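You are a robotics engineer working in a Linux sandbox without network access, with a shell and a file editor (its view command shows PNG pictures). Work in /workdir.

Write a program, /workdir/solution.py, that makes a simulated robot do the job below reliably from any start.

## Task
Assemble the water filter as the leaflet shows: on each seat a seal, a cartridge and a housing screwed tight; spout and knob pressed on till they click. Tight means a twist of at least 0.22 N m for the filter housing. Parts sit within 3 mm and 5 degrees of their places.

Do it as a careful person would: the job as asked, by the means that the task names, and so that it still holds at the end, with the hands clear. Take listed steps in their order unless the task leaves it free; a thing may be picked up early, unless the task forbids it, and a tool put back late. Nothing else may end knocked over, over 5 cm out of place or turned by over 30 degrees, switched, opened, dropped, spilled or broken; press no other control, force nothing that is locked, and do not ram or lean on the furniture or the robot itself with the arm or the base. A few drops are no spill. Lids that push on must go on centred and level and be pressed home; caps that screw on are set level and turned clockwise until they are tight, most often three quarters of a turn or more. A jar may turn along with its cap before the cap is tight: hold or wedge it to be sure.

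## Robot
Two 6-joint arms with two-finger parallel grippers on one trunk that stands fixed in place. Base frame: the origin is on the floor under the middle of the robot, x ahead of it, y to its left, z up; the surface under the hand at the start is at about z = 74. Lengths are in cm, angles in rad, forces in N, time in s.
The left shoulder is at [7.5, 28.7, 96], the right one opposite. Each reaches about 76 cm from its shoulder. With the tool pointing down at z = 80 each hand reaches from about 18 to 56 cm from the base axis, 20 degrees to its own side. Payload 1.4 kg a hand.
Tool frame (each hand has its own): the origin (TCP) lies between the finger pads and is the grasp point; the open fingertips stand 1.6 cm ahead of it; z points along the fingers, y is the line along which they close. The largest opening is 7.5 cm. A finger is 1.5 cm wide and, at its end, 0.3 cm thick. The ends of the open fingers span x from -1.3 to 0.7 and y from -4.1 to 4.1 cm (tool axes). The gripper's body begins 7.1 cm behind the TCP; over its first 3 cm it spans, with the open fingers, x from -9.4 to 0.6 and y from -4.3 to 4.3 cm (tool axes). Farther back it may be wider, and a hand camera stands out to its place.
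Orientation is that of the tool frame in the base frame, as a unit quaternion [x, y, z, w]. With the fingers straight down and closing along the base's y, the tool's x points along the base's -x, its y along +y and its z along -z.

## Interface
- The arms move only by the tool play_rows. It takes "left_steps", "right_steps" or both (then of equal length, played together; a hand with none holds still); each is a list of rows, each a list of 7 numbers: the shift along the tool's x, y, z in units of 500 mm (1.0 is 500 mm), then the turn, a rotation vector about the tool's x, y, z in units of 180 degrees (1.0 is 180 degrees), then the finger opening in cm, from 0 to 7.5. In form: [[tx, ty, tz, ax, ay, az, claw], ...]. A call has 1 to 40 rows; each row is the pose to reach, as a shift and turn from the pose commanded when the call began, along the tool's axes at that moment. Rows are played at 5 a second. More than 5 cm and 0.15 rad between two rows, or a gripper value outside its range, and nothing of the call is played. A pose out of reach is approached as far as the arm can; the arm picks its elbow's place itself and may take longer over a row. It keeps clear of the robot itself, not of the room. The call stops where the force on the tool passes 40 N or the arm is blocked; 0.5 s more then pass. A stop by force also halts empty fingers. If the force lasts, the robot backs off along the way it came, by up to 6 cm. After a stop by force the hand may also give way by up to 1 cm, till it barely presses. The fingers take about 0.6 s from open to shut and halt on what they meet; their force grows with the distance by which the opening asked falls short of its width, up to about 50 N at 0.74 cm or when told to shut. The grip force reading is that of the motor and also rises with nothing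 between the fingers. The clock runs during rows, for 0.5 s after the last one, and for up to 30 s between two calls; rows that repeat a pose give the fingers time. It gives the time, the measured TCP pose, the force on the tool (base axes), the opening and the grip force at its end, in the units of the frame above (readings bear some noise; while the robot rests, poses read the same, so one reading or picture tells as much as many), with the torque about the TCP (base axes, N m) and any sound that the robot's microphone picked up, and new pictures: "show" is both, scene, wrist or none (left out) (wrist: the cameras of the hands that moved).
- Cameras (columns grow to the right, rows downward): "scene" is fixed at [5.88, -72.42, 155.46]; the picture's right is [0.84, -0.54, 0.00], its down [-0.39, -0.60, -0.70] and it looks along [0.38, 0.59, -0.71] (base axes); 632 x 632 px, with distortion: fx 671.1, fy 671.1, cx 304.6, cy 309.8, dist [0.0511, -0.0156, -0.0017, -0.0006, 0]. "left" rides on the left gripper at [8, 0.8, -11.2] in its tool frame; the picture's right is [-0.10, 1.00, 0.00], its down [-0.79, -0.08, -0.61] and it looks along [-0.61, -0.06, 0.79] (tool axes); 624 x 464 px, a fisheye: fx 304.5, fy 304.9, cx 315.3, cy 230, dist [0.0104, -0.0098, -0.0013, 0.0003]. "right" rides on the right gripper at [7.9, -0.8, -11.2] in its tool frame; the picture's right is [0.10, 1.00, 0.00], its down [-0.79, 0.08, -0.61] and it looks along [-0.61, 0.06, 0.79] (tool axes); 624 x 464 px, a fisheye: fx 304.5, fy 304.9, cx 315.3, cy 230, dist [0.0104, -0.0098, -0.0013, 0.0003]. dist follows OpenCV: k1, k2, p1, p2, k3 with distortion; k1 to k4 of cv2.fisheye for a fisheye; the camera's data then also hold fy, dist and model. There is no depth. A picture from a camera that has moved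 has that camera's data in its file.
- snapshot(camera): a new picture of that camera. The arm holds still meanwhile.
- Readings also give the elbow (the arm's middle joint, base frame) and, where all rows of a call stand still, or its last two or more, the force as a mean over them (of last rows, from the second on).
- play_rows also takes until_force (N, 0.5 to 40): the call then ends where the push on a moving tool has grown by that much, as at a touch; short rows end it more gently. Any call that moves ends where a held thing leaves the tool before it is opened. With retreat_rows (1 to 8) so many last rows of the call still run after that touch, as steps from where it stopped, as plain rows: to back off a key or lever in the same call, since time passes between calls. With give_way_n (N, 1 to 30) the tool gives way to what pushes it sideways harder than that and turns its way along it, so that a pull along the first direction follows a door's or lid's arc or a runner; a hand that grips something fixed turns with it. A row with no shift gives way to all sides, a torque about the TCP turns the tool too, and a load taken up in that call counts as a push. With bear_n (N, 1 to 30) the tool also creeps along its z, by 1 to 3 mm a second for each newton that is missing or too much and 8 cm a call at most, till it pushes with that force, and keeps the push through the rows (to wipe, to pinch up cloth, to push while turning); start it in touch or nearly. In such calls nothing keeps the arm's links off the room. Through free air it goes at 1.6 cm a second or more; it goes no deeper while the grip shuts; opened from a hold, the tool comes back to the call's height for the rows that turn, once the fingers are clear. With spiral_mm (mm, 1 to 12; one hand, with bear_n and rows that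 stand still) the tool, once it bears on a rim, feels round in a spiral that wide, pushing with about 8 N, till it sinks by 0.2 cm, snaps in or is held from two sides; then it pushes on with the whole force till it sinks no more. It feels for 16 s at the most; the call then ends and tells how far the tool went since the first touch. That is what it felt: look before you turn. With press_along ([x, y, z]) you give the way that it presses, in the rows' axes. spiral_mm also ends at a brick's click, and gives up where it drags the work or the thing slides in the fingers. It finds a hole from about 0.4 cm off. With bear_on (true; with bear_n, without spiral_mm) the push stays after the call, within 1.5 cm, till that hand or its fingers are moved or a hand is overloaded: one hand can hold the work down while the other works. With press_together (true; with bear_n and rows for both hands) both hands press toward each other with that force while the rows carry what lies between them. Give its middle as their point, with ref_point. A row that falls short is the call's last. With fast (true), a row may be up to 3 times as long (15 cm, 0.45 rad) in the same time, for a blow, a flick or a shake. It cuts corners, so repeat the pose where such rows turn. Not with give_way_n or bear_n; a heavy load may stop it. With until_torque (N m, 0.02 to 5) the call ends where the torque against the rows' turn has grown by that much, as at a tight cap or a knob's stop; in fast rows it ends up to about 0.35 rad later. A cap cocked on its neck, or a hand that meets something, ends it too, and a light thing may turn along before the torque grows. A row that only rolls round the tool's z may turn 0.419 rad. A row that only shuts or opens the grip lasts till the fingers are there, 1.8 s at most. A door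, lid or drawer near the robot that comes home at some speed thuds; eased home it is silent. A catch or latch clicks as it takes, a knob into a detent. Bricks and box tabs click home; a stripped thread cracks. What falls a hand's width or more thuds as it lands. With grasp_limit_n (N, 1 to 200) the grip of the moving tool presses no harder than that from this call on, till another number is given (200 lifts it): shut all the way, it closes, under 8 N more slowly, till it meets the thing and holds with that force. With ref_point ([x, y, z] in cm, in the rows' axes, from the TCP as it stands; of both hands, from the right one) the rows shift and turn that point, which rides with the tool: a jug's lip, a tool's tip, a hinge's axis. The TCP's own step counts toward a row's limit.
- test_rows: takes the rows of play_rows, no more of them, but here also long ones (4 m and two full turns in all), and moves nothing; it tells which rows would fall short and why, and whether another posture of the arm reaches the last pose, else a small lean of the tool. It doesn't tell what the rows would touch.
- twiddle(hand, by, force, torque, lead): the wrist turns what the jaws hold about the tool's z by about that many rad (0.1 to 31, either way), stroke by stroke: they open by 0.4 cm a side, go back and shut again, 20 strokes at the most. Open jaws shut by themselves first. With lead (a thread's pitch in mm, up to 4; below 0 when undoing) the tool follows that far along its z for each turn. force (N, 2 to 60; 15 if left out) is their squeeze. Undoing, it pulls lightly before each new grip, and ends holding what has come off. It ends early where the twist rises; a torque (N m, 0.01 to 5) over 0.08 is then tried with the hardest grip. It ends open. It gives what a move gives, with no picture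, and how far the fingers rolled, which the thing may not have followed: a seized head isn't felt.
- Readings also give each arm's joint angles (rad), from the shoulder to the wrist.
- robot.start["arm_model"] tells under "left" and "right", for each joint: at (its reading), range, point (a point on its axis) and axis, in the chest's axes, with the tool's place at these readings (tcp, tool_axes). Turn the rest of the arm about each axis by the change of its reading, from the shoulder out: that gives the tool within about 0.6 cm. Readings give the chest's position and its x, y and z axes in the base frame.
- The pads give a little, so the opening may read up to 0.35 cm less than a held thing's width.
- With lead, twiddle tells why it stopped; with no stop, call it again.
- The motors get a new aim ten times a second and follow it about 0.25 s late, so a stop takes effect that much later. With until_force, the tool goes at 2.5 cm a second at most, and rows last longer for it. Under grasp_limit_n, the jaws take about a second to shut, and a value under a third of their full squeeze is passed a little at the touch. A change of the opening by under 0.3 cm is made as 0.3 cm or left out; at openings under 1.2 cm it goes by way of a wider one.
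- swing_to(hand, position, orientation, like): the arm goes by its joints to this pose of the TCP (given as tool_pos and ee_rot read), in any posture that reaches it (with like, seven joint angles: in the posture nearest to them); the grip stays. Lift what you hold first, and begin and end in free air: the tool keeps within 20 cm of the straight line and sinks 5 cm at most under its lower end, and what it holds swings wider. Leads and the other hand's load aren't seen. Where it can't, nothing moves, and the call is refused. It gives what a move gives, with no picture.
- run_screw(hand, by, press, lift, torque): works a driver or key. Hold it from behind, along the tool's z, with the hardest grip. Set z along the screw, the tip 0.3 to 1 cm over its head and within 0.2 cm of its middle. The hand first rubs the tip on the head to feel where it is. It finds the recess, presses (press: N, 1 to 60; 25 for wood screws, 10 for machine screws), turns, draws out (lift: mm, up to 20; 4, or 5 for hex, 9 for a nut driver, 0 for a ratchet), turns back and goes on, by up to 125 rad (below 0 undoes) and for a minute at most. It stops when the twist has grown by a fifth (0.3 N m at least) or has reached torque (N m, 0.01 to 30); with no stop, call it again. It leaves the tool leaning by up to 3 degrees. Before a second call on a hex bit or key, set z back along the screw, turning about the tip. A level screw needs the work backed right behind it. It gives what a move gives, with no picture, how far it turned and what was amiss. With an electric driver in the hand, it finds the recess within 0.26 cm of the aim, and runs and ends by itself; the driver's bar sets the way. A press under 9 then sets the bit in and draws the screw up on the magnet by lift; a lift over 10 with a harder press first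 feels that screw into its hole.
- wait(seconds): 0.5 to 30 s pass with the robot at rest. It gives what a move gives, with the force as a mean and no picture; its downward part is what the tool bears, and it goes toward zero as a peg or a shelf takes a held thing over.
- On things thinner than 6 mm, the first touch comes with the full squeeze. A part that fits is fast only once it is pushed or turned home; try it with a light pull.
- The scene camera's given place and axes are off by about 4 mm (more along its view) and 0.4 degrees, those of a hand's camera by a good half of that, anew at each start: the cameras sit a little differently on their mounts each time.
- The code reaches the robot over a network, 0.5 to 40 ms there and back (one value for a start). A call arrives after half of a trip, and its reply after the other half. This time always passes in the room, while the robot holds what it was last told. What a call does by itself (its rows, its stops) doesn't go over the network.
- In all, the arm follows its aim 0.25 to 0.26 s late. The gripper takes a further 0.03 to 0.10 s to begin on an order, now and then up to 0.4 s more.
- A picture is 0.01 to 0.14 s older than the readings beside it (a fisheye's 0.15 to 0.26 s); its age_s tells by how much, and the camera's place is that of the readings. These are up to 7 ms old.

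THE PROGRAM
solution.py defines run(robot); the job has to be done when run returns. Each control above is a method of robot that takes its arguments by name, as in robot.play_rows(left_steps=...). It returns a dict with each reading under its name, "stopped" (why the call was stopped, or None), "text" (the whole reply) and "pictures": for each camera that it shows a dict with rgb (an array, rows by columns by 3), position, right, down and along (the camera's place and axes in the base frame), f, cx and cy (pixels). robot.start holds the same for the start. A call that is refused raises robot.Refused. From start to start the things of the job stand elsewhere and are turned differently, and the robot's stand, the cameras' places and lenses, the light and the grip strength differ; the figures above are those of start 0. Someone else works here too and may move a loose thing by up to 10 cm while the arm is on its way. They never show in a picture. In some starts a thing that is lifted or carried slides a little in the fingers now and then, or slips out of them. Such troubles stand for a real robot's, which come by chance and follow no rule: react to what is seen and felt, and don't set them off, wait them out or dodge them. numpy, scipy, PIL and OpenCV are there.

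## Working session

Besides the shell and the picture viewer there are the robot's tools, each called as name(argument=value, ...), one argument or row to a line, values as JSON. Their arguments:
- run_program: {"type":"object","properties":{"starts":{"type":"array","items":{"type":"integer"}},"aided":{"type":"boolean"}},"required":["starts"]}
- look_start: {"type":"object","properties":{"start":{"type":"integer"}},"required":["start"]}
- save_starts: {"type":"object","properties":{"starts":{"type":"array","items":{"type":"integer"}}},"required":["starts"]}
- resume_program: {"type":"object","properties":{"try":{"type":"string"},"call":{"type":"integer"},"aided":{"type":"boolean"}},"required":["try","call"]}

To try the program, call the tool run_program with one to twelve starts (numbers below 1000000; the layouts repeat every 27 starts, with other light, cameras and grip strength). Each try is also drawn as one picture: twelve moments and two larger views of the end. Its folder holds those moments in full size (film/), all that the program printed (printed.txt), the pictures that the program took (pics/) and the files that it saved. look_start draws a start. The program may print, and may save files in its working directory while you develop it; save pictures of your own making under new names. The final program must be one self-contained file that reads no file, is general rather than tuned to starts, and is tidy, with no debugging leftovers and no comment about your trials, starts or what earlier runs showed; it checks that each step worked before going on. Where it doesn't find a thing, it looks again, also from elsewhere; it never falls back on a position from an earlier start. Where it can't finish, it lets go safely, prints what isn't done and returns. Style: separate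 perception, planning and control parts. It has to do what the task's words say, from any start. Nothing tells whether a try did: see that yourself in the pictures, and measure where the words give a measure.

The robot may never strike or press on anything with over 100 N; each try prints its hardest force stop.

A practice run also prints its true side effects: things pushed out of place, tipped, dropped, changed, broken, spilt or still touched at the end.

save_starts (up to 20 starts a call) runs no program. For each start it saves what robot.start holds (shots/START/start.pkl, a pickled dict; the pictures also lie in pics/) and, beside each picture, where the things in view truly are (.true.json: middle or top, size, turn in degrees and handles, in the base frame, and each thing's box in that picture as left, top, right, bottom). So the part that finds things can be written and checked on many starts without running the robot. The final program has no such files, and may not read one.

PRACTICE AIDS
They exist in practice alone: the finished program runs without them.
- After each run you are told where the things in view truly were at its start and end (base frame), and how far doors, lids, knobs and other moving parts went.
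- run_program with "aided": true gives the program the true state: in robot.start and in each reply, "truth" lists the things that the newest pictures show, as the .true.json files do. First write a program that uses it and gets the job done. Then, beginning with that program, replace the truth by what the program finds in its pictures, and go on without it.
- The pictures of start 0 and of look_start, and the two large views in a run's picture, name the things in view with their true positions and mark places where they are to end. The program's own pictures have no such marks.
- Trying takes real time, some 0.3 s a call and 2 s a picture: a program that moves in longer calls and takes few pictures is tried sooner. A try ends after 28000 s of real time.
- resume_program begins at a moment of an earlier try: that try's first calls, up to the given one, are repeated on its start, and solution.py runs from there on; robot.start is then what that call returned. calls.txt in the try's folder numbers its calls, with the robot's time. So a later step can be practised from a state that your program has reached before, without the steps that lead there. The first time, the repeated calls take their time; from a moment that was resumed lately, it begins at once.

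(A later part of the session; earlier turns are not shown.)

```bash
cd /workdir; cat src/e_plan.py; sed -n 1,200p src/c2_kinds.py
```

```text
# ======================================================================================
# Planning: grasps, and the way of a part to its site
# ======================================================================================

def finger_balls():
    """Balls that fill one finger: centre, radius and the room that each should have."""
    rows = []
    for z, near, far, thick, count in ((1.45, 0.5, -0.5, 0.3, 3), (0.7, 0.55, -1.1, 0.42, 3), (0, 0.6, -1.6, 0.55, 4),
                                       (-0.7, 0.65, -2.0, 0.65, 4), (-1.4, 0.65, -2.4, 0.75, 4),
                                       (-2.4, 0.6, -3.1, 1.15, 4), (-3.6, 0.5, -4.1, 1.6, 4),
                                       (-4.8, 0.3, -5.6, 2.0, 4), (-6, 0.1, -7.8, 2.4, 5)):
        rows += [[x, 0.08 + thick / 2, z, thick / 2, 0.4 + 0.1 * (1.45 - z)] for x in np.linspace(near, far, count)]
    return np.array(rows)


FINGER = finger_balls()
PALM = np.vstack([balls(1.6, box_corners((-7.8, -4.4, -0.9), (-3, 0, 3), (-8.6,))),
                  balls(3.3, box_corners((-4.4,), (0,), (-12, -16))),
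                  balls(1.0, box_corners((0, 2.2, 4.4, 6.6), (0,), (-12.4,)))])
CAMERA = balls(0.65, box_corners((-0.5, 0.5), (-0.5, 0.5), (-0.3, -1.55)))
LINKS = ((2, balls(4.0, np.linspace([6, 0, 6], [20, 0, 6], 3))), (3, balls(4.5, 0 * X)), (4, balls(3.8, [0 * X, 5 * X])))
NO_LOAD = np.zeros((0, 4))
STANDOFF, LIFT = 4.5, 4.0
RELAY = 2.0       # the price of setting a part down and taking it anew


def backed(tool, distance=STANDOFF):
    return tool @ pose(p=-distance * Z)


def arm_balls(model, q, opening, load=NO_LOAD):
    """Centres of the balls that fill an arm at each of many postures, their radii and the room they want."""
    frames = model.frames(q)
    half = np.broadcast_to(opening, q.shape[:-1])[..., None, None] / 2
    fingers = [apply(frames[-1], (FINGER[:, :3] + half * Y) * [1, side, 1]) for side in (1, -1)]
    others = [(frames[-1], np.vstack([PALM, load])), (frames[-1] @ model.mount, CAMERA)]
    others += [(frames[j], link) for j, link in LINKS]
    radii = np.concatenate([FINGER[:, 3]] * 2 + [link[:, 3] for _, link in others])
    room = np.r_[FINGER[:, 4], FINGER[:, 4], np.full(len(radii) - 2 * len(FINGER), 1.6)]
    return np.concatenate(fingers + [apply(T, link[:, :3]) for T, link in others], -2), radii, room


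def reach_price(model, poses):
    """What it costs to work near the arm's limits; the last axis but two lists poses that go together."""
    q, margin = model.solve(poses)
    folded = ((q[..., 3] > -22 * DEG) & (abs(q[..., 5]) > 80 * DEG)).any(-1)      # the wrist follows poorly there
    return np.where(margin.min(-1) > 0.06, (np.maximum(0.3 - margin.min(-1), 0) / 0.22) ** 2 + 1.5 * folded, np.inf)


def room_price(model, poses, opening, solids, slack=0.0):
    """What it costs to work close to other things."""
    points, radii, room = arm_balls(model, model.solve(poses)[0], opening[:, None])
    share = np.minimum((clearance(points, radii, solids, 1.6) + slack) / room, 1)
    worst = share.min((-1, -2))
    return np.where(worst > 0.1, 2 * (1 - worst) ** 2 + (1 - share[:, 0]).sum(-1) / 20, np.inf)


def work_prices(model, tools, opening, prices, solids, stations, slack=0.0):
    """Adds the prices of reach and of room for tool poses; `stations` gives the poses that go with each."""
    prices = np.array(np.broadcast_to(prices, tools.shape[:-2]), float)
    opening = np.broadcast_to(opening, prices.shape)
    open_ = np.isfinite(prices)
    prices[open_] += reach_price(model, stations(tools[open_]))
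    if solids is not None:
        which = np.argwhere(np.isfinite(prices))
        for batch in np.array_split(which, 1 + len(which) // 150):
            at = tuple(batch.T)
            prices[at] += room_price(model, stations(tools[at]), opening[at], solids, slack)
    return prices


@dataclass(eq=False)
class Stop:
    """Poses in which a part may be taken or left, the price of each, and how far it is lifted there."""
    poses: np.ndarray
    price: object = 0.0
    lift: float = LIFT
    slack: float = 0.0        # by this much the fingers may crowd their surround
    site: Site = None
    tried: tuple = ()         # tool poses that are best not used again

    def passes(self, tools):
        """The poses that a grasp passes: at the part, backed off from it and lifted with it."""
        return np.stack([tools, backed(tools, 1.2), backed(tools), shifted(tools, self.lift / 2 * Z),
                         shifted(tools, self.lift * Z)], -3)

    def rate(self, model, kind, grasps, solids):
        """For each grasp the best tool pose here and its price. Without solids only the reach counts."""
        poses = (self.poses[:, None] @ pose(ROUND)).reshape(-1, 4, 4) if kind.round else self.poses
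        holds = grasps.poses
        if self.site and kind is SEAL:
            holds = np.array([hooking(hold, inv(hold), pose(), 0, 0.3) for hold in holds])
        tools = poses @ holds[:, None]
        askew, dip, camera_on_top = abs(tools[..., 2, 1]), -tools[..., 2, 2], tools[..., 2, 0] > 0.2
        prices = np.where((dip > -0.02) & (askew < 0.65), self.price + grasps.price[:, None] + 1.5 * askew ** 2, np.inf)
        for tool in self.tried:
            prices += 1.5 * (abs(tools - tool) < [0.2, 0.2, 0.2, 1.2]).all((-1, -2))
        if self.site:
            out_of_sight = angle_between(inv(grasps.poses @ model.mount)[:, None, :3, 3], Z) > 38 * DEG
            prices = np.where(camera_on_top | out_of_sight, np.inf, prices + 9 * np.maximum(0.6 - dip, 0))
        prices = work_prices(model, tools, grasps.opening[:, None], prices, solids, self.passes, self.slack)
        best = np.arange(len(tools)), prices.argmin(1)
        return tools[best], prices[best]


def site_stop(world, site):
    if site.kind is SEAL:
        return Stop(site.pose(world.base.pose, NECK_TOP)[None], lift=2.5, slack=0.2, site=site)
    T, lift = site.pose(world.base.pose, site.rest), site.entry - site.rest + 1.5
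    if site.kind.round:
        return Stop(T[None], lift=lift, site=site)
    yaw = heading(T[:3, 0]) + np.radians(np.arange(-180, 180, 10))
    swivel = abs(wrap(yaw) - heading(T[:3, 0]))
    prices = np.where(abs(wrap(yaw)) < 140 * DEG, 0.3 * swivel, np.inf)
    return Stop(pose(rz(yaw), T[:3, 3]), prices, lift, site=site)


def spare_spots(world, solids, count=16):
    """Well spread points of the table with room round them, near enough to one of the arms."""
    points = world.table[(world.table[:, 0] > 27) & (norm(abs(world.table[:, :2]) - [6, 29]) < 56)]
    room = np.min([clearance(points + height * Z, 0, solids[len(FURNITURE):], 12) for height in (1, 6)], 0)
    spots = []
    while len(spots) < count and room.max(initial=0) > 4.5:
        best = np.argmax(room - 0.06 * abs(points[:, 1]))
        if room[best] > 4.5:
            spots.append(points[best])
        room[norm(points - points[best]) < 7] = 0
    return spots


def table_stops(world, kind, solids, may_lie, raised=0.0):
    """All the ways in which a part may be left on the table; the fingers may need it raised a little."""
    stops = []
    for spot, rest in itertools.product(spare_spots(world, solids), kind.rests):
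        standing = rest[2, 2] > 0.9
        rest = shifted(rest, (raised + 0.45 * (kind in (SEAL, SPOUT))) * Z - apply(rest, kind.centre) * [1, 1, 0])
        for T in pose(ROUND[:1] if standing else ROUND[::2], spot) @ rest:
            room = clearance(apply(T, kind.balls[:, :3]), kind.balls[:, 3], solids[1:], 4).min()
            if room > 1.5 and (standing or may_lie):
                price = 0.2 * (4 - room) + 0.6 * (not standing) + 2 * (kind is SEAL)
                stops.append(Stop(T[None], price, slack=0.1))
    return stops


@dataclass
class Leg:
    """One carry: who takes the part how, and where it goes."""
    price: float
    side: str
    thing: Thing
    width: float
    opening: float
    take: np.ndarray          # the tool's poses
    leave: np.ndarray
    lift: float
    stop: Stop


def cheapest_route(costs):
    """From costs by arm, stop and grasp: the price and the legs (arm, grasp, from, to) from stop 0 to stop 1."""
    value = np.full(costs.shape[1], np.inf)
    value[1] = 0
    for _ in range(4):
        leave = costs + value[:, None]
        take = costs + leave.min(1)[:, None]
        value[2:] = take.min((0, 2))[2:] + RELAY
    legs, here = [], 0
    while here != 1 and len(legs) < 4:
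        arm, grasp = np.unravel_index(take[:, here].argmin(), take[:, here].shape)
        legs.append((arm, grasp, here, leave[arm, :, grasp].argmin()))
        here = legs[-1][-1]
    return take[:, 0].min(), legs


def plan_leg(world, models, thing, site, holder=None, grasp=None, direct=True):
    """The first leg of a part's cheapest way to its site, or None. A holder and its grasp may be given."""
    kind, solids = thing.kind, world.solids(thing)
    grasps = kind.grasps if holder is None else grasp + kind.grasps
    goal = site_stop(world, site)
    lift = goal.lift + 1 if site.bears(world.base.pose, thing) else LIFT
    stops = [Stop(thing.pose[None], lift=lift, slack=0.2, tried=thing.tried), goal]
    rated, exact = {}, set()

    def costs():
        for a, s in itertools.product(range(2), range(len(stops))):
            if (a, s) not in rated:
                rated[a, s] = stops[s].rate(models[SIDES[a]], kind, grasps, None)
        table = np.array([[rated[a, s][1] for s in range(len(stops))] for a in range(2)])
        if holder is not None:
            table[:, 0], table[SIDES.index(holder), 0, 0] = np.inf, 0
            table[SIDES.index(holder), 1, 0] += 0 if direct else 20
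        return table

    while True:
        price, legs = cheapest_route(costs())
        rough = {(a, s) for a, _, *ends in legs for s in ends} - exact
        if np.isfinite(price) and rough:
            for a, s in rough:
                rated[a, s] = stops[s].rate(models[SIDES[a]], kind, grasps, solids)
            exact |= rough
        elif price > RELAY + 0.5 and len(stops) == 2 and (spare := table_stops(world, kind, solids, kind in (HOUSING, SPOUT))):
            stops += spare
        elif np.isfinite(price):
            a, g, _, s = legs[0]
            return Leg(price, SIDES[a], thing, grasps.width[g], grasps.opening[g], rated[a, 0][0][g], rated[a, s][0][g],
                       lift, stops[s])
        else:
            return None


def plan_take(models, thing, solids, grasps):
    """The best way to take a part up, wherever it is to go; its price may be infinite."""
    legs = []
    for side, model in models.items():
        tools, prices = Stop(thing.pose[None], slack=0.2, tried=thing.tried).rate(model, thing.kind, grasps, solids)
        g = prices.argmin()
        legs.append(Leg(prices[g], side, thing, grasps.width[g], grasps.opening[g], tools[g], None, LIFT, None))
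    return min(legs, key=lambda leg: leg.price)


def plan_rescue(world, models, thing):
    """The way to take up a part that is hard to get at, or None."""
    leg = plan_take(models, thing, world.solids(thing), thing.kind.far or thing.kind.grasps)
    return leg if np.isfinite(leg.price) else None


def hemmed_in(world, models, thing):
    """Whether a part is out of the usual reach, or would be much harder to take once the filter has grown."""
    now, later = [plan_take(models, thing, world.solids(thing) + more, thing.kind.grasps).price
                  for more in ([], world.coming(thing.kind))]
    return np.isinf(later) or later > now + 1.5


def plan_rest(world, models, side, thing, grasp):
    """The leg that takes a held part to a free place on the table where it is easy to take again."""
    kind, solids = thing.kind, world.solids(thing) + world.coming(thing.kind)
    for raised in (0, 0.5, 1.1, 2):
        legs = []
        for stop in table_stops(world, kind, solids, True, raised):
            (tool,), (price,) = stop.rate(models[side], kind, grasp, solids)
            if np.isfinite(price):
                legs.append(Leg(price, side, thing, grasp.width[0], grasp.opening[0], None, tool, LIFT, stop))
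        if legs:
            return min(sorted(legs, key=lambda leg: leg.price)[:8], key=lambda leg: leg.price + min(
                plan_take(models, Thing(kind, leg.leave @ inv(grasp.poses[0])), solids, kind.grasps).price, 20))
    raise Mishap(f"there is no place to leave the {kind.name}")


@dataclass
class Solid:
    """An upright box with rounded upright edges, or only its wall. A cylinder is one, too."""
    frame: np.ndarray
    half: np.ndarray
    corner: float = 0.0
    wall: float = 0.0

    def moved(self, T):
        return Solid(T @ self.frame, self.half, self.corner, self.wall)

    def grown(self, margin):
        return Solid(self.frame, self.half + margin, self.corner + margin, self.wall and self.wall + 2 * margin)

    def distance(self, points):
        p = abs((points - self.frame[:3, 3]) @ self.frame[:3, :3]) - self.half
        x, y, z = p[..., 0] + self.corner, p[..., 1] + self.corner, p[..., 2]
        side = np.hypot(np.maximum(x, 0), np.maximum(y, 0)) + np.minimum(np.maximum(x, y), 0) - self.corner
        if self.wall:
            side = abs(side + self.wall / 2) - self.wall / 2
        return np.hypot(np.maximum(side, 0), np.maximum(z, 0)) + np.minimum(np.maximum(side, z), 0)

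    def surface(self, margin):
        """Points round the solid, a margin outside it."""
        out = spokes(12) @ rz(np.pi / 12)
        ring = np.sign(out) * (self.half - self.corner) + (self.corner + margin) * out
        ring = np.vstack([ring + t * (np.roll(ring, 1, 0) - ring) for t in (0, 1 / 3, 2 / 3)])
        heights = np.linspace(-1, 1, 2 + int(self.half[2] / 3)) * (self.half[2] + margin)
        return apply(self.frame, (ring + heights[:, None, None] * Z).reshape(-1, 3))


def box(x, y, z, corner=0.0):
    spans = np.array([x, y, z], float)
    return Solid(pose(p=spans.mean(1)), np.ptp(spans, axis=1) / 2, corner)


def cylinder(radius, low, high, centre=0 * X, wall=0.0):
    middle = [centre[0], centre[1], (low + high) / 2]
    return Solid(pose(p=middle), np.array([radius, radius, (high - low) / 2]), radius, wall)


def rod(radius, a, b):
    return cylinder(radius, 0, norm(b - a)).moved(pose(turn_onto(Z, unit(b - a)), a))


def balls(radius, points):
    points = np.asarray(points, float).reshape(-1, 3)
    return np.c_[points, np.full(len(points), radius)]


def column(radius, low, high):
    """Balls that fill a cylinder."""
    size = min(radius / 2, (high - low) / 2)
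    heights = np.linspace(low + size, high - size, 1 + int((high - low) / size / 2))
    return balls(size, (radius - size) * spokes(8) + heights[:, None, None] * Z)


@dataclass
class Grasps:
    """Ways to hold a part: the tool's pose in the part's frame, the openings and a price for each."""
    poses: np.ndarray
    width: np.ndarray
    opening: np.ndarray
    price: np.ndarray

    def __add__(self, other):
        return Grasps(*map(np.concatenate, zip(vars(self).values(), vars(other).values())))


def grasps(rows):
    return Grasps(*map(np.array, zip(*rows)))


def across(height, lean, depth, turn=0):
    """The tool's pose when it leans by an angle and its fingertips reach past a point on the axis."""
    return pose(rz(turn * DEG) @ ry(-lean * DEG) @ DOWN, height * Z) @ pose(p=(depth - 1.6) * Z)


def pinch(lean, below, ahead):
    """The tool's pose across a wall that runs along x; the lower corner of the fingertips lies below and ahead."""
    corner = [ahead * np.sign(lean), 0, -below]
    return pose(ry(-lean * DEG) @ DOWN, corner) @ pose(p=[-0.65 * np.sign(lean), 0, -1.6])


def stretched(heights, depths, width, opening):
    """Many shallow grasps of a round part, in fine steps."""
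    return grasps((across(height, lean, depth, turn), width, opening, max(depths) - depth) for height in heights
                  for depth in depths for lean in np.arange(-135, 136, 5) for turn in (0, 5, 10))


LEANS = (-135, -120, -105, -90, -75, -60, -45, -30, -15, 0, 10, 20, 30, 38, 45, 52, 60, 68, 75, 82, 90, 105, 120, 135)


@dataclass(eq=False)
class Kind:
    """All that is known of a sort of thing."""
    name: str
    outline: object           # gives the outline as seen from an eye
    solids: list
    paints: list              # colours, each with the solids that show it
    rests: tuple = (pose(),)  # its poses at rest on a level surface at height 0
    balls: np.ndarray = None
    grasps: Grasps = None
    squeeze: float = 30.0
    round: bool = False       # a turn about its z changes nothing
    floors: tuple = (0,)      # heights above the table at which it may rest
    sure: float = 0.5         # the share of its outline that must be found
    turning: Grasps = None    # ways to turn or press it on its site
    far: Grasps = None        # ways to take it at the end of the arms' reach

    @cached_property
    def centre(self):
        points = np.vstack([solid.surface(0) for solid in self.solids])
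        return (points.min(0) + points.max(0)) / 2


def lying(radius):
    return pose(ry(np.pi / 2), radius * Z)


def cartridge(name, colour):
    body = [cylinder(1.9, 0, 7.5)]
    return Kind(name + " cartridge", partial(cartridge_outline, name), body, [(colour, body)],
                (pose(), lying(1.9)), column(1.9, 0, 7.5),
                grasps((across(height, lean, 1.2), 3.7, 5.8, 0.2 * (height < 6) + abs(lean) / 150)
                       for height in (6, 4.5) for lean in LEANS), round=True,
                far=stretched((6.7,), (0.6, 1.1), 3.7, 5.4))


def seal():
    ring = [cylinder(SEAL_OUTER, 0, SEAL_HEIGHT, wall=SEAL_OUTER - SEAL_INNER)]
    return Kind("seal", seal_outline, ring, [(RED, ring)], (pose(),), balls(0.3, 2.63 * spokes(16) + 0.25 * Z),
                grasps((shifted(pinch(lean, below, 0.6 * ((lean / 45) ** 2 - 1)), 2.68 * side * Y), 0.47, 1.3,
                        abs(lean - 10) / 100 + 1.5 * (below < 0))
                       for lean in (-10, 10, 20, 30, 38, 45, 52, 58) for side in (1, -1) for below in (0.35, -0.08)),
                squeeze=12, round=True, floors=(1.6, 0, 4.2))


def housing():
    collar, body = cylinder(2.85, 0, 1.6), cylinder(2.7, 1.6, 9.9)
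    return Kind("housing", housing_outline, [collar, body], [(BLUE, [collar]), (GREY, [body])],
                (lying(2.8), pose()), column(2.85, 0, 10),
                grasps((across(height, lean, 1.3), 5.54, opening, abs(height - 7) / 15 + (opening < 7) / 2)
                       for height in (7.8, 6.3, 4.5) for lean in LEANS for opening in (7.4, 6.4)), round=True,
                turning=grasps((across(height, lean, 1.3), 5.54, opening, 7.4 - opening + (height < 7.5) / 4)
                               for height in (7.6, 6.8) for lean in (0, 10, 20, 30, 38, 45, 52, 60)
                               for opening in (7.4, 6.8)),
                far=stretched((1.6, 4, 6.5, 8.8), (0.5, 1), 5.6, 6.7))


def knob():
    body = [cylinder(1.38, 0, 1.9)]
    return Kind("knob", knob_outline, body, [(BLUE, body)], (pose(), lying(1.38)), column(1.38, 0, 1.9),
                grasps((across(1.25, lean, 0.45), 2.68, 4.6, abs(lean - 10) / 100) for lean in LEANS),
                round=True, floors=(0, 3.6),
                turning=grasps((across(1.25, lean, 0.45), 2.68, 4.6, lean / 40) for lean in (0, 10, 20, 30, 38, 45, 52)),
                far=stretched((1.3,), (0.15, 0.4), 2.68, 4.2))


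def pinches(places, rolls, leans, depths):
    """Grasps of the spout's tube; the best are deep, square and near its socket."""
    return grasps((place @ pose(rx(roll * DEG)) @ pinch(lean, below, 0.3), 0.78, 2.4,
                   (below < 0.5) + abs(roll) / 30 + (norm(place[:3, 3] - 6 * Z) / 8) ** 2)
                  for place, roll, lean, below in itertools.product(places, rolls, leans, depths))


def spout():
    (spine, way), leans = SPOUT_SPINE, (-28, -22, -15, 0, 15, 28, 38, 45, 52)
    tube = [rod(0.45, a, b) for a, b in itertools.pairwise(spine[[0, 14, 18, 22, 26, 30, 32]])]
    socket = [cylinder(1.45, 0, 0.5), cylinder(1.25, 0, 3.2), cylinder(0.8, 3.2, 4.4)]
    places = [pose(np.c_[along * way[i], np.cross(face * Y, along * way[i]), face * Y], spine[i])
              for i in (2, 4, 9, 16, 19, 22, 25, 28, 31) for along in (1, -1) for face in (1, -1)]
    return Kind("spout", spout_outline, socket + tube, [(GREY, socket[:2]), (GREY, tube)],
                tuple(pose(ry(93.5 * DEG) @ rz(side * np.pi / 2), 1.4 * Z) for side in (1, -1)),
                np.vstack([balls(1.3, np.array([[1.2], [2.6]]) * Z), balls(0.55, spine[::2])]),
                pinches(places, (0,), leans, (0.8, 0.35)) + pinches(places[:12], (-24, 24), leans, (0.8,)),
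                squeeze=200, floors=(0, 1), sure=0.3,
                turning=grasps((across(height, lean, 1.0), 0.78, 3.0, (lean - 62) / 30 + (height > 6) / 3)
                               for height in (5.3, 6.3) for lean in (63, 68, 75)),
                far=pinches(places, range(-27, 28, 9), range(-30, 56, 5), (0.45,)))


def filter_base():
    body = box((-16.5, 16.5), (-5.5, 5.5), (-0.5, DECK), 1.87)
    fittings = [rod(0.8, np.array([-18.5, 0, 1.5]), 1.5 * Z - 16 * X), cylinder(0.4, DECK, KNOB_STEM[2], KNOB_STEM),
                cylinder(0.5, DECK, SPOUT_STUB[2], SPOUT_STUB)]
    seats = [cylinder(radius, DECK, top, x * X) for x in SEATS
             for radius, top in ((NECK_RADIUS, NECK_TOP), (PEG_RADIUS, PEG_TOP))]
    return Kind("filter base", base_outline, [body] + fittings + seats, [(PALE, [body])], (pose(p=0.5 * Z),))


def board(name, outline, length, fittings):
    plate = box((-length / 2, length / 2), (-3.5, 3.5), (0, 1))
    return Kind(name, outline, [plate] + fittings, [(TIMBER, [plate])], sure=0.55)


SEAL, HOUSING, KNOB, SPOUT, BASE = seal(), housing(), knob(), spout(), filter_base()
CARTRIDGES = (cartridge("white", PALE), cartridge("black", BLACK), cartridge("orange", ORANGE))
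```

```bash
cd /workdir; cat build.sh; ls dev runs/036_start115 | head -120 | tr '\n' ' '; cat dev/worlds.py; cat src/b_arm.py
```

```text
# sh build.sh [dev [RUN CALL [PARTS]]]: concatenates the sources; "dev" appends the recorder
cat src/*.py > solution.py
if [ "$1" = dev ]; then cat dev/wrap.py >> solution.py; fi
if [ -n "$2" ]; then echo "RESUME = ('$2', $3)" >> solution.py; fi
if [ -n "$4" ]; then echo "PARTS = $4" >> solution.py; fi
python3 -c "compile(open('solution.py').read(),'solution.py','exec')"; wc solution.py
dev: __pycache__ an.py an2.py an3.py ba0.py ba1.py bl.py cal1.pkl cal1.py cal2.py cal3.py col.py collect.py crop.py ctl0.py dims.py ed.py edge0.py fake.py fing.py fr1.py gv.py hv.py hv2.py hv3.py hv4.py hv5.py hv6.py io0.py kin.py lag.py lay.py mont.py ov.py p1.py pc.py peck.py pic.py pl1.py pl2.py pl3.py rec.py replay.py st.py st1.py sv1.py sv2.py sv3.py t1.py t10.py t11.py t12.py t13.py t14.py t15.py t16.py t17.py t18.py t19.py t2.py t20.py t21.py t22.py t23.py t3.py t4.py t5.py t6.py t7.py t8.py t9.py truth.py tw.py vis0.py worlds.py wrap.py x1.py x10.py x11.py x12.py x13.py x14.py x15.py x16.py x17.py x18.py x19.py x2.py x20.py x21.py x22.py x3.py x4.py x5.py x6.py x7.py x8.py x9.py xlib.py xvis.py zoom.py  runs/036_start115: c000_left.png c000_right.png c000_scene.png c002_left.png c003_left.png c004_left.png c005_left.png c007_right.png c008_right.png c009_right.png c010_right.png c012_scene.png c014_left.png c015_left.png c017_left.png c018_left.png # worlds from truth (spout side from detection where known, else both)
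from lay import full
def world_from_truth(s,side=0):
    T=full(s);w=World();b=[t for t in T if 'filter base' in t['name']][0];w.place_base(pose(rz(b['yaw']*DEG),b['centre'][:2]+[74.5])@pose(p=X))
    for t in T:
        n=t['name'];c=np.array(t['centre']);Rz=rz(t['yaw']*DEG);th=None
        if 'rest' in n: th=Thing(SEAL_REST,pose(Rz,[c[0],c[1],74]))
        elif 'holder' in n: th=Thing(HOLDER,pose(Rz,[c[0],c[1],74]))
        elif 'sealing' in n: th=Thing(SEAL,pose(Rz,c-.23*Z))
        elif 'knob' in n: th=Thing(KNOB,pose(Rz,[c[0],c[1],74]))
        elif 'cartridge' in n: th=Thing([k for k in CARTRIDGES if k.name.split()[0]==n.split()[0]][0],pose(Rz,[c[0],c[1],74]))
        elif 'housing' in n: th=Thing(HOUSING,pose(Rz@ry(t['tilt']*DEG),c)@pose(p=-5*Z))
        elif 'swivel' in n:
            R=SPOUT_TRUE[s] if s in SPOUT_TRUE else Rz@rx(t["tilt"]*DEG*(-1 if os.environ.get("FLIP") else 1))
            th=Thing(SPOUT,pose(R,c)@pose(p=[-2.5,0,-8]))
        if th and w.lacks(th.kind): w.things.append(th)
    bx=w.base.pose[0,3];w.walls=FURNITURE+[box((0,12),(-22,22),(0,32)).moved(pose(ry(15*DEG),[bx+22,w.base.pose[1,3],TABLE]))]
    front=min(t.centre[0] for t in w.things)-6
    P=box_corners(np.arange(10,100,2),np.arange(-70,70,2),[TABLE]);w.table=P[(P[:,0]>front+6.5)&(P[:,0]<bx+15)&(abs(P[:,1])<52)]
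    return w
SPOUT_TRUE={}


# ======================================================================================
# Model of an arm
# ======================================================================================

SIDES = ("left", "right")
JOINT_AXES = (2, 1, 1, 1, 0, 2)
STIFFNESS = np.array([80.0, 80, 80, 10, 10, 10])                 # N m / rad
DEAD_BAND = np.array([0.17, 0.45, 0.45, 0.3, 0.28, 0.28]) * DEG  # joint friction over stiffness
WIDEST = 7.5
WRIST_TO_TCP = np.array([-4.4, 0, -16.63])


class Chain:
    """Closed-form kinematics. At zero the upper arm is upright, the forearm level, the tool down."""

    def __init__(self, origin, stretch=np.zeros(4)):
        self.origin = np.asarray(origin, float)
        self.shoulder, self.upper, self.fore, self.wrist = np.array([2, 26.4, 24.5, 7.4]) + stretch

    def frames(self, q):
        """The frames of the six links and of the tool."""
        q = np.asarray(q, float)
        links = (0 * X, self.shoulder * X, self.upper * Z, self.fore * X + 6 * Z, -self.wrist * Z, 0 * X)
        R, p, frames = np.eye(3), self.origin, []
        for j, link in enumerate(links):
            p = p + R @ link
            R = R @ axis_rot(JOINT_AXES[j], q[..., j])
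            frames.append(pose(R, p))
        return frames + [pose(R @ DOWN, p + R @ WRIST_TO_TCP)]

    def tool(self, q):
        return self.frames(q)[-1]

    def joints(self, T):
        """Joint angles for tool poses, and the reach (cm) that is left over."""
        R = T[..., :3, :3] @ DOWN
        w = T[..., :3, 3] - R @ WRIST_TO_TCP - self.origin
        pan = np.arctan2(w[..., 1], w[..., 0])
        R = rz(-pan) @ R
        pitch = np.arctan2(R[..., 0, 2], R[..., 2, 2])
        yaw = np.arcsin(np.clip(-R[..., 1, 2], -1, 1))
        roll = np.arctan2(R[..., 1, 0], R[..., 1, 1])
        x = np.hypot(w[..., 0], w[..., 1]) - self.shoulder + self.wrist * np.sin(pitch)
        z = w[..., 2] + self.wrist * np.cos(pitch)
        a, b, d = self.upper, np.hypot(self.fore, 6), np.hypot(x, z)
        bend = np.arccos(np.clip((d * d - a * a - b * b) / (2 * a * b), -1, 1))
        shoulder = np.arctan2(x, z) - np.arctan2(b * np.sin(bend), a + b * np.cos(bend))
        elbow = bend - np.arctan2(self.fore, 6)
        return np.stack([pan, shoulder, elbow, pitch - shoulder - elbow, yaw, roll], -1), a + b - d

    def jacobian(self, q, point):
        """The speed (m) that each joint gives a point on the tool."""
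        return np.stack([np.cross(frame[..., :3, axis], point - frame[..., :3, 3])
                         for frame, axis in zip(self.frames(q), JOINT_AXES)], -1) / 100


class ArmModel:
    """An arm as its motors read it and as it truly is; the difference is calibrated from pictures."""

    # joint offsets, sag of shoulder and wrist, place of the arm, link lengths, camera mount
    PRIOR = np.r_[np.zeros(6), 0.5 * DEG, 0.5 * DEG, np.zeros(13)]
    SPREAD = np.r_[np.array([2, 1.5, 1.5, 3, 3, 3, 0.4, 0.3]) * DEG, 0.3, 0.3, 0.3,
                   [0.12] * 4, [0.2 * DEG] * 3, [0.05] * 3]

    def __init__(self, start, side):
        used = [0, 1, 3, 4, 5, 6]
        self.side, self.used = side, used
        self.sign = np.array([-1.0, 1, 1, 1, 1, 1] if side == "left" else [1.0, 1, 1, 1, -1, -1])
        self.zero = np.array([0, 0, 1, 1, 1, 0]) * np.pi / 2
        limits = (np.array(start["arm_model"][side]["range"])[used] - self.zero[:, None]) * self.sign[:, None]
        self.low, self.high = limits.min(1), limits.max(1)
        self.nominal = Chain(np.array(start["arm_model"][side]["point"][0]) * [1, 1, 0] + start["chest position"])
        self.mount = inv(self.read_pose(start)) @ camera_pose(start["pictures"][side])
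        self.sightings = []       # motor angles, the filter base's pose in the camera's frame, its weight
        self.set_parameters(self.PRIOR)

    def set_parameters(self, x):
        self.parameters = x
        self.true = Chain(self.nominal.origin + x[8:11], x[11:15])

    def error(self, q):
        """How far the true joint angles lie from the motors' readings."""
        x = self.parameters
        e = np.broadcast_to(x[:6], q.shape).copy()
        e[..., 1] += x[6] * np.sin(q[..., 1])
        e[..., 3] -= x[7] * np.sin(q[..., 1] + q[..., 2] + q[..., 3])
        return e

    def read_joints(self, reading):
        return (np.array(reading[self.side + "_joint angles"])[self.used] - self.zero) * self.sign

    def read_pose(self, reading):
        """The tool's pose as the motors have it."""
        return pose(self.nominal.tool(self.read_joints(reading))[:3, :3], reading[self.side + "_tool_pos"])

    def motor_state(self, reading):
        """Motor angles, refined by the tool's position, which is read more finely than they are."""
        q = self.read_joints(reading)
        T = self.nominal.tool(q)
        J = self.nominal.jacobian(q, T[:3, 3])
        miss = (np.array(reading[self.side + "_tool_pos"]) - T[:3, 3]) / 100
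        return q + J.T @ np.linalg.solve(J @ J.T + 0.02 * np.eye(3), miss)

    def frames(self, q):
        return self.true.frames(q + self.error(q))

    def tool(self, q):
        return self.frames(q)[-1]

    def solve(self, T):
        """Motor angles that truly bring the tool to T, and their margin to the arm's limits (rad)."""
        q, spare = self.true.joints(T)
        q = q - self.error(q)
        margin = np.minimum(q - self.low, self.high - q).min(-1)
        return q, np.minimum(margin, spare / 6)

    def pushing(self, q, force, point):
        """The aim for the motors that makes the soft arm push on a point that it holds or touches."""
        point = point + (self.nominal.tool(q) - self.tool(q))[..., :3, 3]
        return q + force @ self.nominal.jacobian(q, point) / STIFFNESS

    def camera(self, q):
        x = self.parameters
        return self.tool(q) @ self.mount @ pose(rot(x[15:18]), x[18:21])

    def misses(self, base):
        """How far each sighting puts the filter base from where it is, measured by that sighting's noise."""
        if not self.sightings:
            return np.zeros((0, 6))
        q, seen, weight = map(np.array, zip(*self.sightings))
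        seen = self.camera(q) @ seen
        e = np.c_[rotvec(seen[:, :3, :3] @ base[:3, :3].T), seen[:, :3, 3] - base[:3, 3]]
        return (weight @ e[..., None])[..., 0]


def camera_pose(picture):
    u, _, v = np.linalg.svd(np.c_[picture["right"], picture["down"], picture["along"]])
    return pose(u @ v, picture["position"])
```

```bash
cd /workdir; cat dev/wrap.py; cat dev/resume.py 2>/dev/null
```

```text
# ---- development recorder and tracer (not part of the final program)
import pickle as _pk, time as _tm, os as _os, traceback as _tb
RESUME = None; PARTS = 99
class Enough(Exception): pass
np.set_printoptions(precision=2, suppress=True, linewidth=250)
_S = dict(n=0, depth=0, fits=[], truth=[], last=None, out=None, rig=None, sites=None, done=None, k=0)
def say(*a): print('%3d %s' % (_S['n'], ' ' * _S['depth']) + ' '.join(' '.join(str(x).split()).replace('[ ', '[').replace(' ]', ']') for x in a), file=_S['out'], flush=True)
class Recorder:
    def __init__(s, robot, start=None):
        s.robot = robot; s.Refused = robot.Refused; s.start = start or robot.start; s.live = 'offline' not in vars(type(robot))
        if s.live: s.f = open('calls.pkl', 'wb')
        s.save('start', {}, robot.start)
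    def save(s, name, kw, r):
        if 'time' in r: _S['last'] = r
        if r.get('truth'): _S['truth'] = r['truth']
        if not s.live: return
        q = dict(r); q['pictures'] = {c: {k: v for k, v in p.items() if k != 'rgb'} for c, p in (r.get('pictures') or {}).items()}
        for c, p in (r.get('pictures') or {}).items(): cv2.imwrite('c%03d_%s.png' % (_S['n'], c), p['rgb'][:, :, ::-1], [cv2.IMWRITE_PNG_COMPRESSION, 1])
        _pk.dump((name, kw, q), s.f); s.f.flush()
    def call(s, name, kw):
        r = getattr(s.robot, name)(**kw); _S['n'] += 1; s.save(name, kw, r)
        if r.get('stopped') or r.get('heard') or 'out of reach' in r['text']: say('!!', (r.get('stopped') or '')[:90], r.get('heard') or '', 'OUT OF REACH' * ('out of reach' in r['text']))
        return r
    def play_rows(s, **kw): return s.call('play_rows', kw)
    def snapshot(s, **kw): return s.call('snapshot', kw)
_TN = {'seal': 'sealing', 'housing': 'housing', 'spout': 'swivel', 'knob': 'knob', 'seal rest': 'rest', 'spout holder': 'holder', 'filter base': 'filter base'}
def _true(th):
    n = _TN.get(th.kind.name, th.kind.name.split()[0]); l = [t for t in _S['truth'] if n in t['name']]
    return min(l, key=lambda t: norm(np.array(t['centre']) - th.centre)) if l else None
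def _tt(th, local=False):
    t = _true(th)
    if not t: return ''
    b = [x for x in _S['truth'] if 'filter base' in x['name']]
    if local and b:
        B = pose(rz(b[0]['yaw'] * DEG), b[0]['centre'][:2] + [74.5]) @ pose(p=X)
        return '| T %s tilt %d yaw %d' % (apply(inv(B), t['centre']) - th.kind.centre[2] * Z, t['tilt'], wrap((t['yaw'] - b[0]['yaw']) * DEG) / DEG)
    return '| T %s tilt %d yaw %d' % (np.array(t['centre']), t['tilt'], t['yaw'])
def _lean(T): return 'lean%d' % np.degrees(np.arccos(np.clip(-T[2, 2], -1, 1)))
def _sup(): return ' '.join('%.2f/%.2f' % f for f in _S['fits'][-3:])
def _hook(owner, name, before=None, after=None):
    f = owner[name] if isinstance(owner, dict) else getattr(owner, name)
    def g(*a, **k):
        if before: say(name, *before(*a, **k)); _S['depth'] += 1
        _S['fits'] = []; t = _tm.process_time()
        try: r = f(*a, **k)
        finally: _S['depth'] -= bool(before)
        t = _tm.process_time() - t
        if after:
            o = after(r, *a, **k)
            if o: say(name, *o, 'cpu%.0f' % t if t > 2 and not before else '')
        return r
    if isinstance(owner, dict): owner[name] = g
    else: setattr(owner, name, g)
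_G = globals(); _fit_pose = fit_pose
def fit_pose(*a, **k):
    r = _fit_pose(*a, **k); _S['fits'].append((r.support, r.in_view)); return r
def _leg(l): return ('none',) if not l else (l.side, '%.1f' % l.price, l.thing.centre, _lean(l.take) if l.take is not None else '', 'o%.1f' % l.opening, *(('->', 'site' if l.stop.site else l.leave[:3, 3], _lean(l.leave)) if l.stop else ()))
def _rel(world, base):
    a = _S['rig'].busy
    if not a.load or base is None: return ''
    H = inv(base) @ a.load.pose; return 'held at %s tilt %s %s' % (H[:3, 3], np.degrees(H[:2, 2]).round(), _tt(a.load, True))
_hook(_G, 'plan_leg', None, lambda r, *a, **k: _leg(r))
_hook(_G, 'plan_rescue', None, lambda r, w, m, t: (t.kind.name,) + _leg(r))
_hook(_G, 'bring_forward', lambda r: ())
_hook(_G, 'plan_rest', None, lambda r, *a, **k: _leg(r))
_hook(_G, 'plan_stroke', None, lambda r, m, t, a, s: (m.side, 'want %d' % np.degrees(a)) + (('none',) if not r else ('%.1f' % r.price, _lean(r.tools[0]), '%d deg' % np.degrees(r.angle), r.opening)))
for _n in ('follow', 'follow_spout'): _hook(_G, _n, None, lambda r, w, v, t: (t.kind.name, 'NONE' if r is None else apply(r, t.kind.centre) - t.centre, _sup(), _tt(t) if r is None else '') if r is None or _S.get('picking') else None)
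_sift = sift
def sift(*a):
    r = _sift(*a); _S['fits'].append((r[1], 0)); return r
_hook(_G, 'sight_base', None, lambda r, w, v, k=None: ('NONE' if r is None else '%s %.1f' % ((r - (w.base.pose if k is None else k))[:3, 3], np.degrees(gap(r, w.base.pose if k is None else k)[1])), _sup(), _rel(w, r)))
_hook(_G, 'fit_held', None, lambda r, w, v, t, g: ('KEPT' if r is g else '%s %.1f' % (apply(r, t.kind.centre) - apply(g, t.kind.centre), np.degrees(angle_between(r[:3, 2], g[:3, 2]))), _sup(), 'w%.2f' % _S['last'][v.side + '_opening']))
_hook(_G, 'fit_seated', None, lambda r, w, v, s, b: ('NONE' if r is None else '%s tilt %s yaw %d' % (r[:3, 3] - s.spot * [1, 1, 0], np.degrees(r[:2, 2]).round(), np.degrees(heading(r[:3, 0]))), _sup(), _tt(s.thing, True)))
_hook(_G, 'triangulate', None, lambda r, w, v: [x for t in w.all(LOOSE, LOST, kind=SPOUT) for x in (t.state, t.centre, 'tilt %.1f roll %.1f' % (np.degrees(np.arccos(np.clip(t.pose[2, 2], -1, 1))), np.degrees(np.arcsin(t.pose[2, 0]))), _sup(), _tt(t))])
_tube = tube_scores
def tube_scores(*a):
    r = _tube(*a); _S['fits'].append((r.max(), 0)); return r
_hook(_G, 'hook_heading', None, lambda r, v, s, e: ('NONE' if r is None else '%.1f' % np.degrees(r), 'expected %.1f' % np.degrees(e), _sup(), _tt(s.thing, True)))
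_hook(_G, 'review', None, lambda r, w, v: ('CHANGED', [t.kind.name for t in w.all(LOST)]) if r else None)
_hook(World, 'add', None, lambda r, w, t: (t.kind.name, t.centre, _tt(t)))
_hook(_G, 'turn_once', None, lambda r, a, p: ('twist %.2f' % a.twist, 'rest', len(r), 'grip %.0f' % a.reading[a.side + '_grip_force'], 'lag', (a.tool - a.command)[:3, 3]))
_hook(Arm, 'shut', None, lambda r, a, w, s: ('w%.2f' % a.reading[a.side + '_opening'], 'of', w))
_hook(Arm, 'press', None, lambda r, a, f, p: ('%.0f N' % norm(f), 'clicks', a.clicks))
_hook(Rig, 'search', lambda r, k: (k.name,))
def _percept(name):
    f = _G[name]
    def g(world, view, *a):
        if isinstance(view, list):
            for v in view:
                for t in world.all(LOOSE, LOST, kind=SPOUT): _G['follow'](world, v, t)
            return f(world, view, *a)
        if not hasattr(view, 'free'): return f(world, view, *a)
        if _S.get('pf') is None: _S['pf'] = open(_S.get('pfname', 'percepts.pkl'), 'wb')
        T = world.things; enc = lambda x: ('T', T.index(x)) if isinstance(x, Thing) else ('S', x.name, T.index(x.thing)) if isinstance(x, Site) else x
        d = dict(name=name, n=getattr(view, 'n', _S['n']), view={k: v for k, v in vars(view).items() if k not in ('rgb', 'free')}, free=cv2.imencode('.png', view.free)[1], truth=_S['truth'],
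                 things=[(t.kind.name, t.pose.copy(), t.state) for t in T], args=[enc(x) for x in a], opening=_S['last'].get(str(view.side) + '_opening'))
        d['result'] = r = f(world, view, *a); _pk.dump(d, _S['pf']); _S['pf'].flush(); return r
    _G[name] = g
for _n in ('follow', 'follow_spout', 'sight_base', 'fit_held', 'fit_seated', 'triangulate'): _percept(_n)
_ev = Eyes.view
def _evn(s, *a):
    v = _ev(s, *a); v.n = _S['n']; return v
Eyes.view = _evn
_pick = pick_up
def pick_up(*a):
    _S['picking'] = 1
    try: return _pick(*a)
    finally: _S['picking'] = 0
for _n in ('pick_up', 'set_down', 'put_on', 'begin_stroke'): _hook(_G, _n, lambda *a, **k: ('t%.0f' % _S['last']['time'],))
_hook(_G, 'plan_touch', None, lambda r, m, s, l, st, so: ('push' if st is PUSH_IN else 'draw', '%.1f' % r[0], l, _lean(r[1][0])))
_hook(Arm, 'slide', None, lambda r, a, *t, **k: (len(t), 'lag', (a.tool - a.command)[:3, 3], 'F', np.array(a.reading[a.side + '_contact_force'])))
_hook(_G, 'let_go', lambda a: ('lag', (a.tool - a.command)[:3, 3]))
_init = Mishap.__init__
def _mishap(s, text): _init(s, text); say('MISHAP', text[:150])
Mishap.__init__ = _mishap
_KINDS = {k.name: k for k in (*INVENTORY, BASE)}
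def _state():
    rig, T = _S['rig'], _S['rig'].world.things; ix = lambda t: None if t is None else T.index(t)
    return dict(call=_S['n'], things=[(t.kind.name, t.pose, t.state) for t in T], walls=[vars(w) for w in rig.world.walls], table=rig.world.table, on_table=rig.world.on_table, gains=rig.eyes.gains,
                sites=[ix(s.thing) for s in _S['sites']], done=[s in _S['done'] for s in _S['sites']],
                arms={k: dict({n: getattr(a, n) for n in ('aim', 'opening', 'grip', 'held_width', 'open_width', 'clicks')}, load=ix(a.load), parameters=a.model.parameters, mount=a.model.mount,
                              reading={x: y for x, y in a.reading.items() if x != 'pictures'}) for k, a in rig.arms.items()})
def _restore(rig, sites, done, d):
    w = rig.world; w.things = [Thing(_KINDS[n], p, s) for n, p, s in d['things']]; w.base = w.things[0]; w.walls = [Solid(**x) for x in d['walls']]; w.table = d['table']; w.on_table = d.get('on_table', True); rig.eyes.gains = d['gains']
    for s, i, x in zip(sites, d['sites'], d['done']):
        s.thing = None if i is None else w.things[i]
        if x: done.add(s)
    for k, a in rig.arms.items():
        x = dict(d['arms'][k]); a.model.set_parameters(x.pop('parameters')); a.model.mount = x.pop('mount'); i = x.pop('load'); a.load = None if i is None else w.things[i]; vars(a).update(x)
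    _S['n'] = d['call']
def _keep():
    if not getattr(_S['rig'].robot, 'live', 0): return
    _pk.dump(_state(), open('s%03d.pkl' % _S['n'], 'wb'))
_fit = fit
def fit(rig, site):
    if site in _S['done']: return True
    _S['k'] += 1
    if _S['k'] > PARTS: raise Enough
    _keep(); say('=====', site.name, 't%.0f' % _S['last']['time'], 'cpu%.0f' % _tm.process_time()); return _fit(rig, site)
def _finisher(f):
    def g(rig, arm, site): _keep(); say('--', f.__name__, 't%.0f' % _S['last']['time']); return f(rig, arm, site)
    return g
FINISHES = {k: _finisher(f) for k, f in FINISHES.items()}
_assemble = assemble
def assemble(rig, sites, done):
    _S.update(sites=sites, done=done)
    if RESUME: _restore(rig, sites, done, _pk.load(open('/workdir/runs/%s/s%03d.pkl' % RESUME, 'rb')))
    say('base', rig.world.base.pose[:3, 3], '%.1f' % np.degrees(heading(rig.world.base.pose[:3, 0])), [len(m.sightings) for m in rig.models.values()], 'lacks', [k.name for k in INVENTORY if rig.world.lacks(k)])
    return _assemble(rig, sites, done)
_survey = Rig.survey
def _surv(rig):
    _S['rig'] = rig
    if not RESUME: _survey(rig)
Rig.survey = _surv
_run = run
def run(robot):
    _S['out'] = _S['out'] or open('out.txt', 'w'); start = None
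    if RESUME:
        d = '/workdir/runs/' + RESUME[0]
        while not _os.path.exists(d + '/c000_scene.png') or _os.path.exists(d + '/from.txt'): d = '/workdir/runs/' + open(d + '/from.txt').read()
        start = _pk.load(open(d + '/calls.pkl', 'rb'))[2]; open('from.txt', 'w').write(RESUME[0]); _S['n'] = RESUME[1]
        for c, p in start['pictures'].items(): p['rgb'] = np.ascontiguousarray(cv2.imread(d + '/c000_%s.png' % c)[:, :, ::-1])
    try: _run(Recorder(robot, start))
    except Enough: pass
    except Exception: say(_tb.format_exc()); raise
    say('end t%.0f cpu%.0f' % (_S['last']['time'], _tm.process_time()))
```

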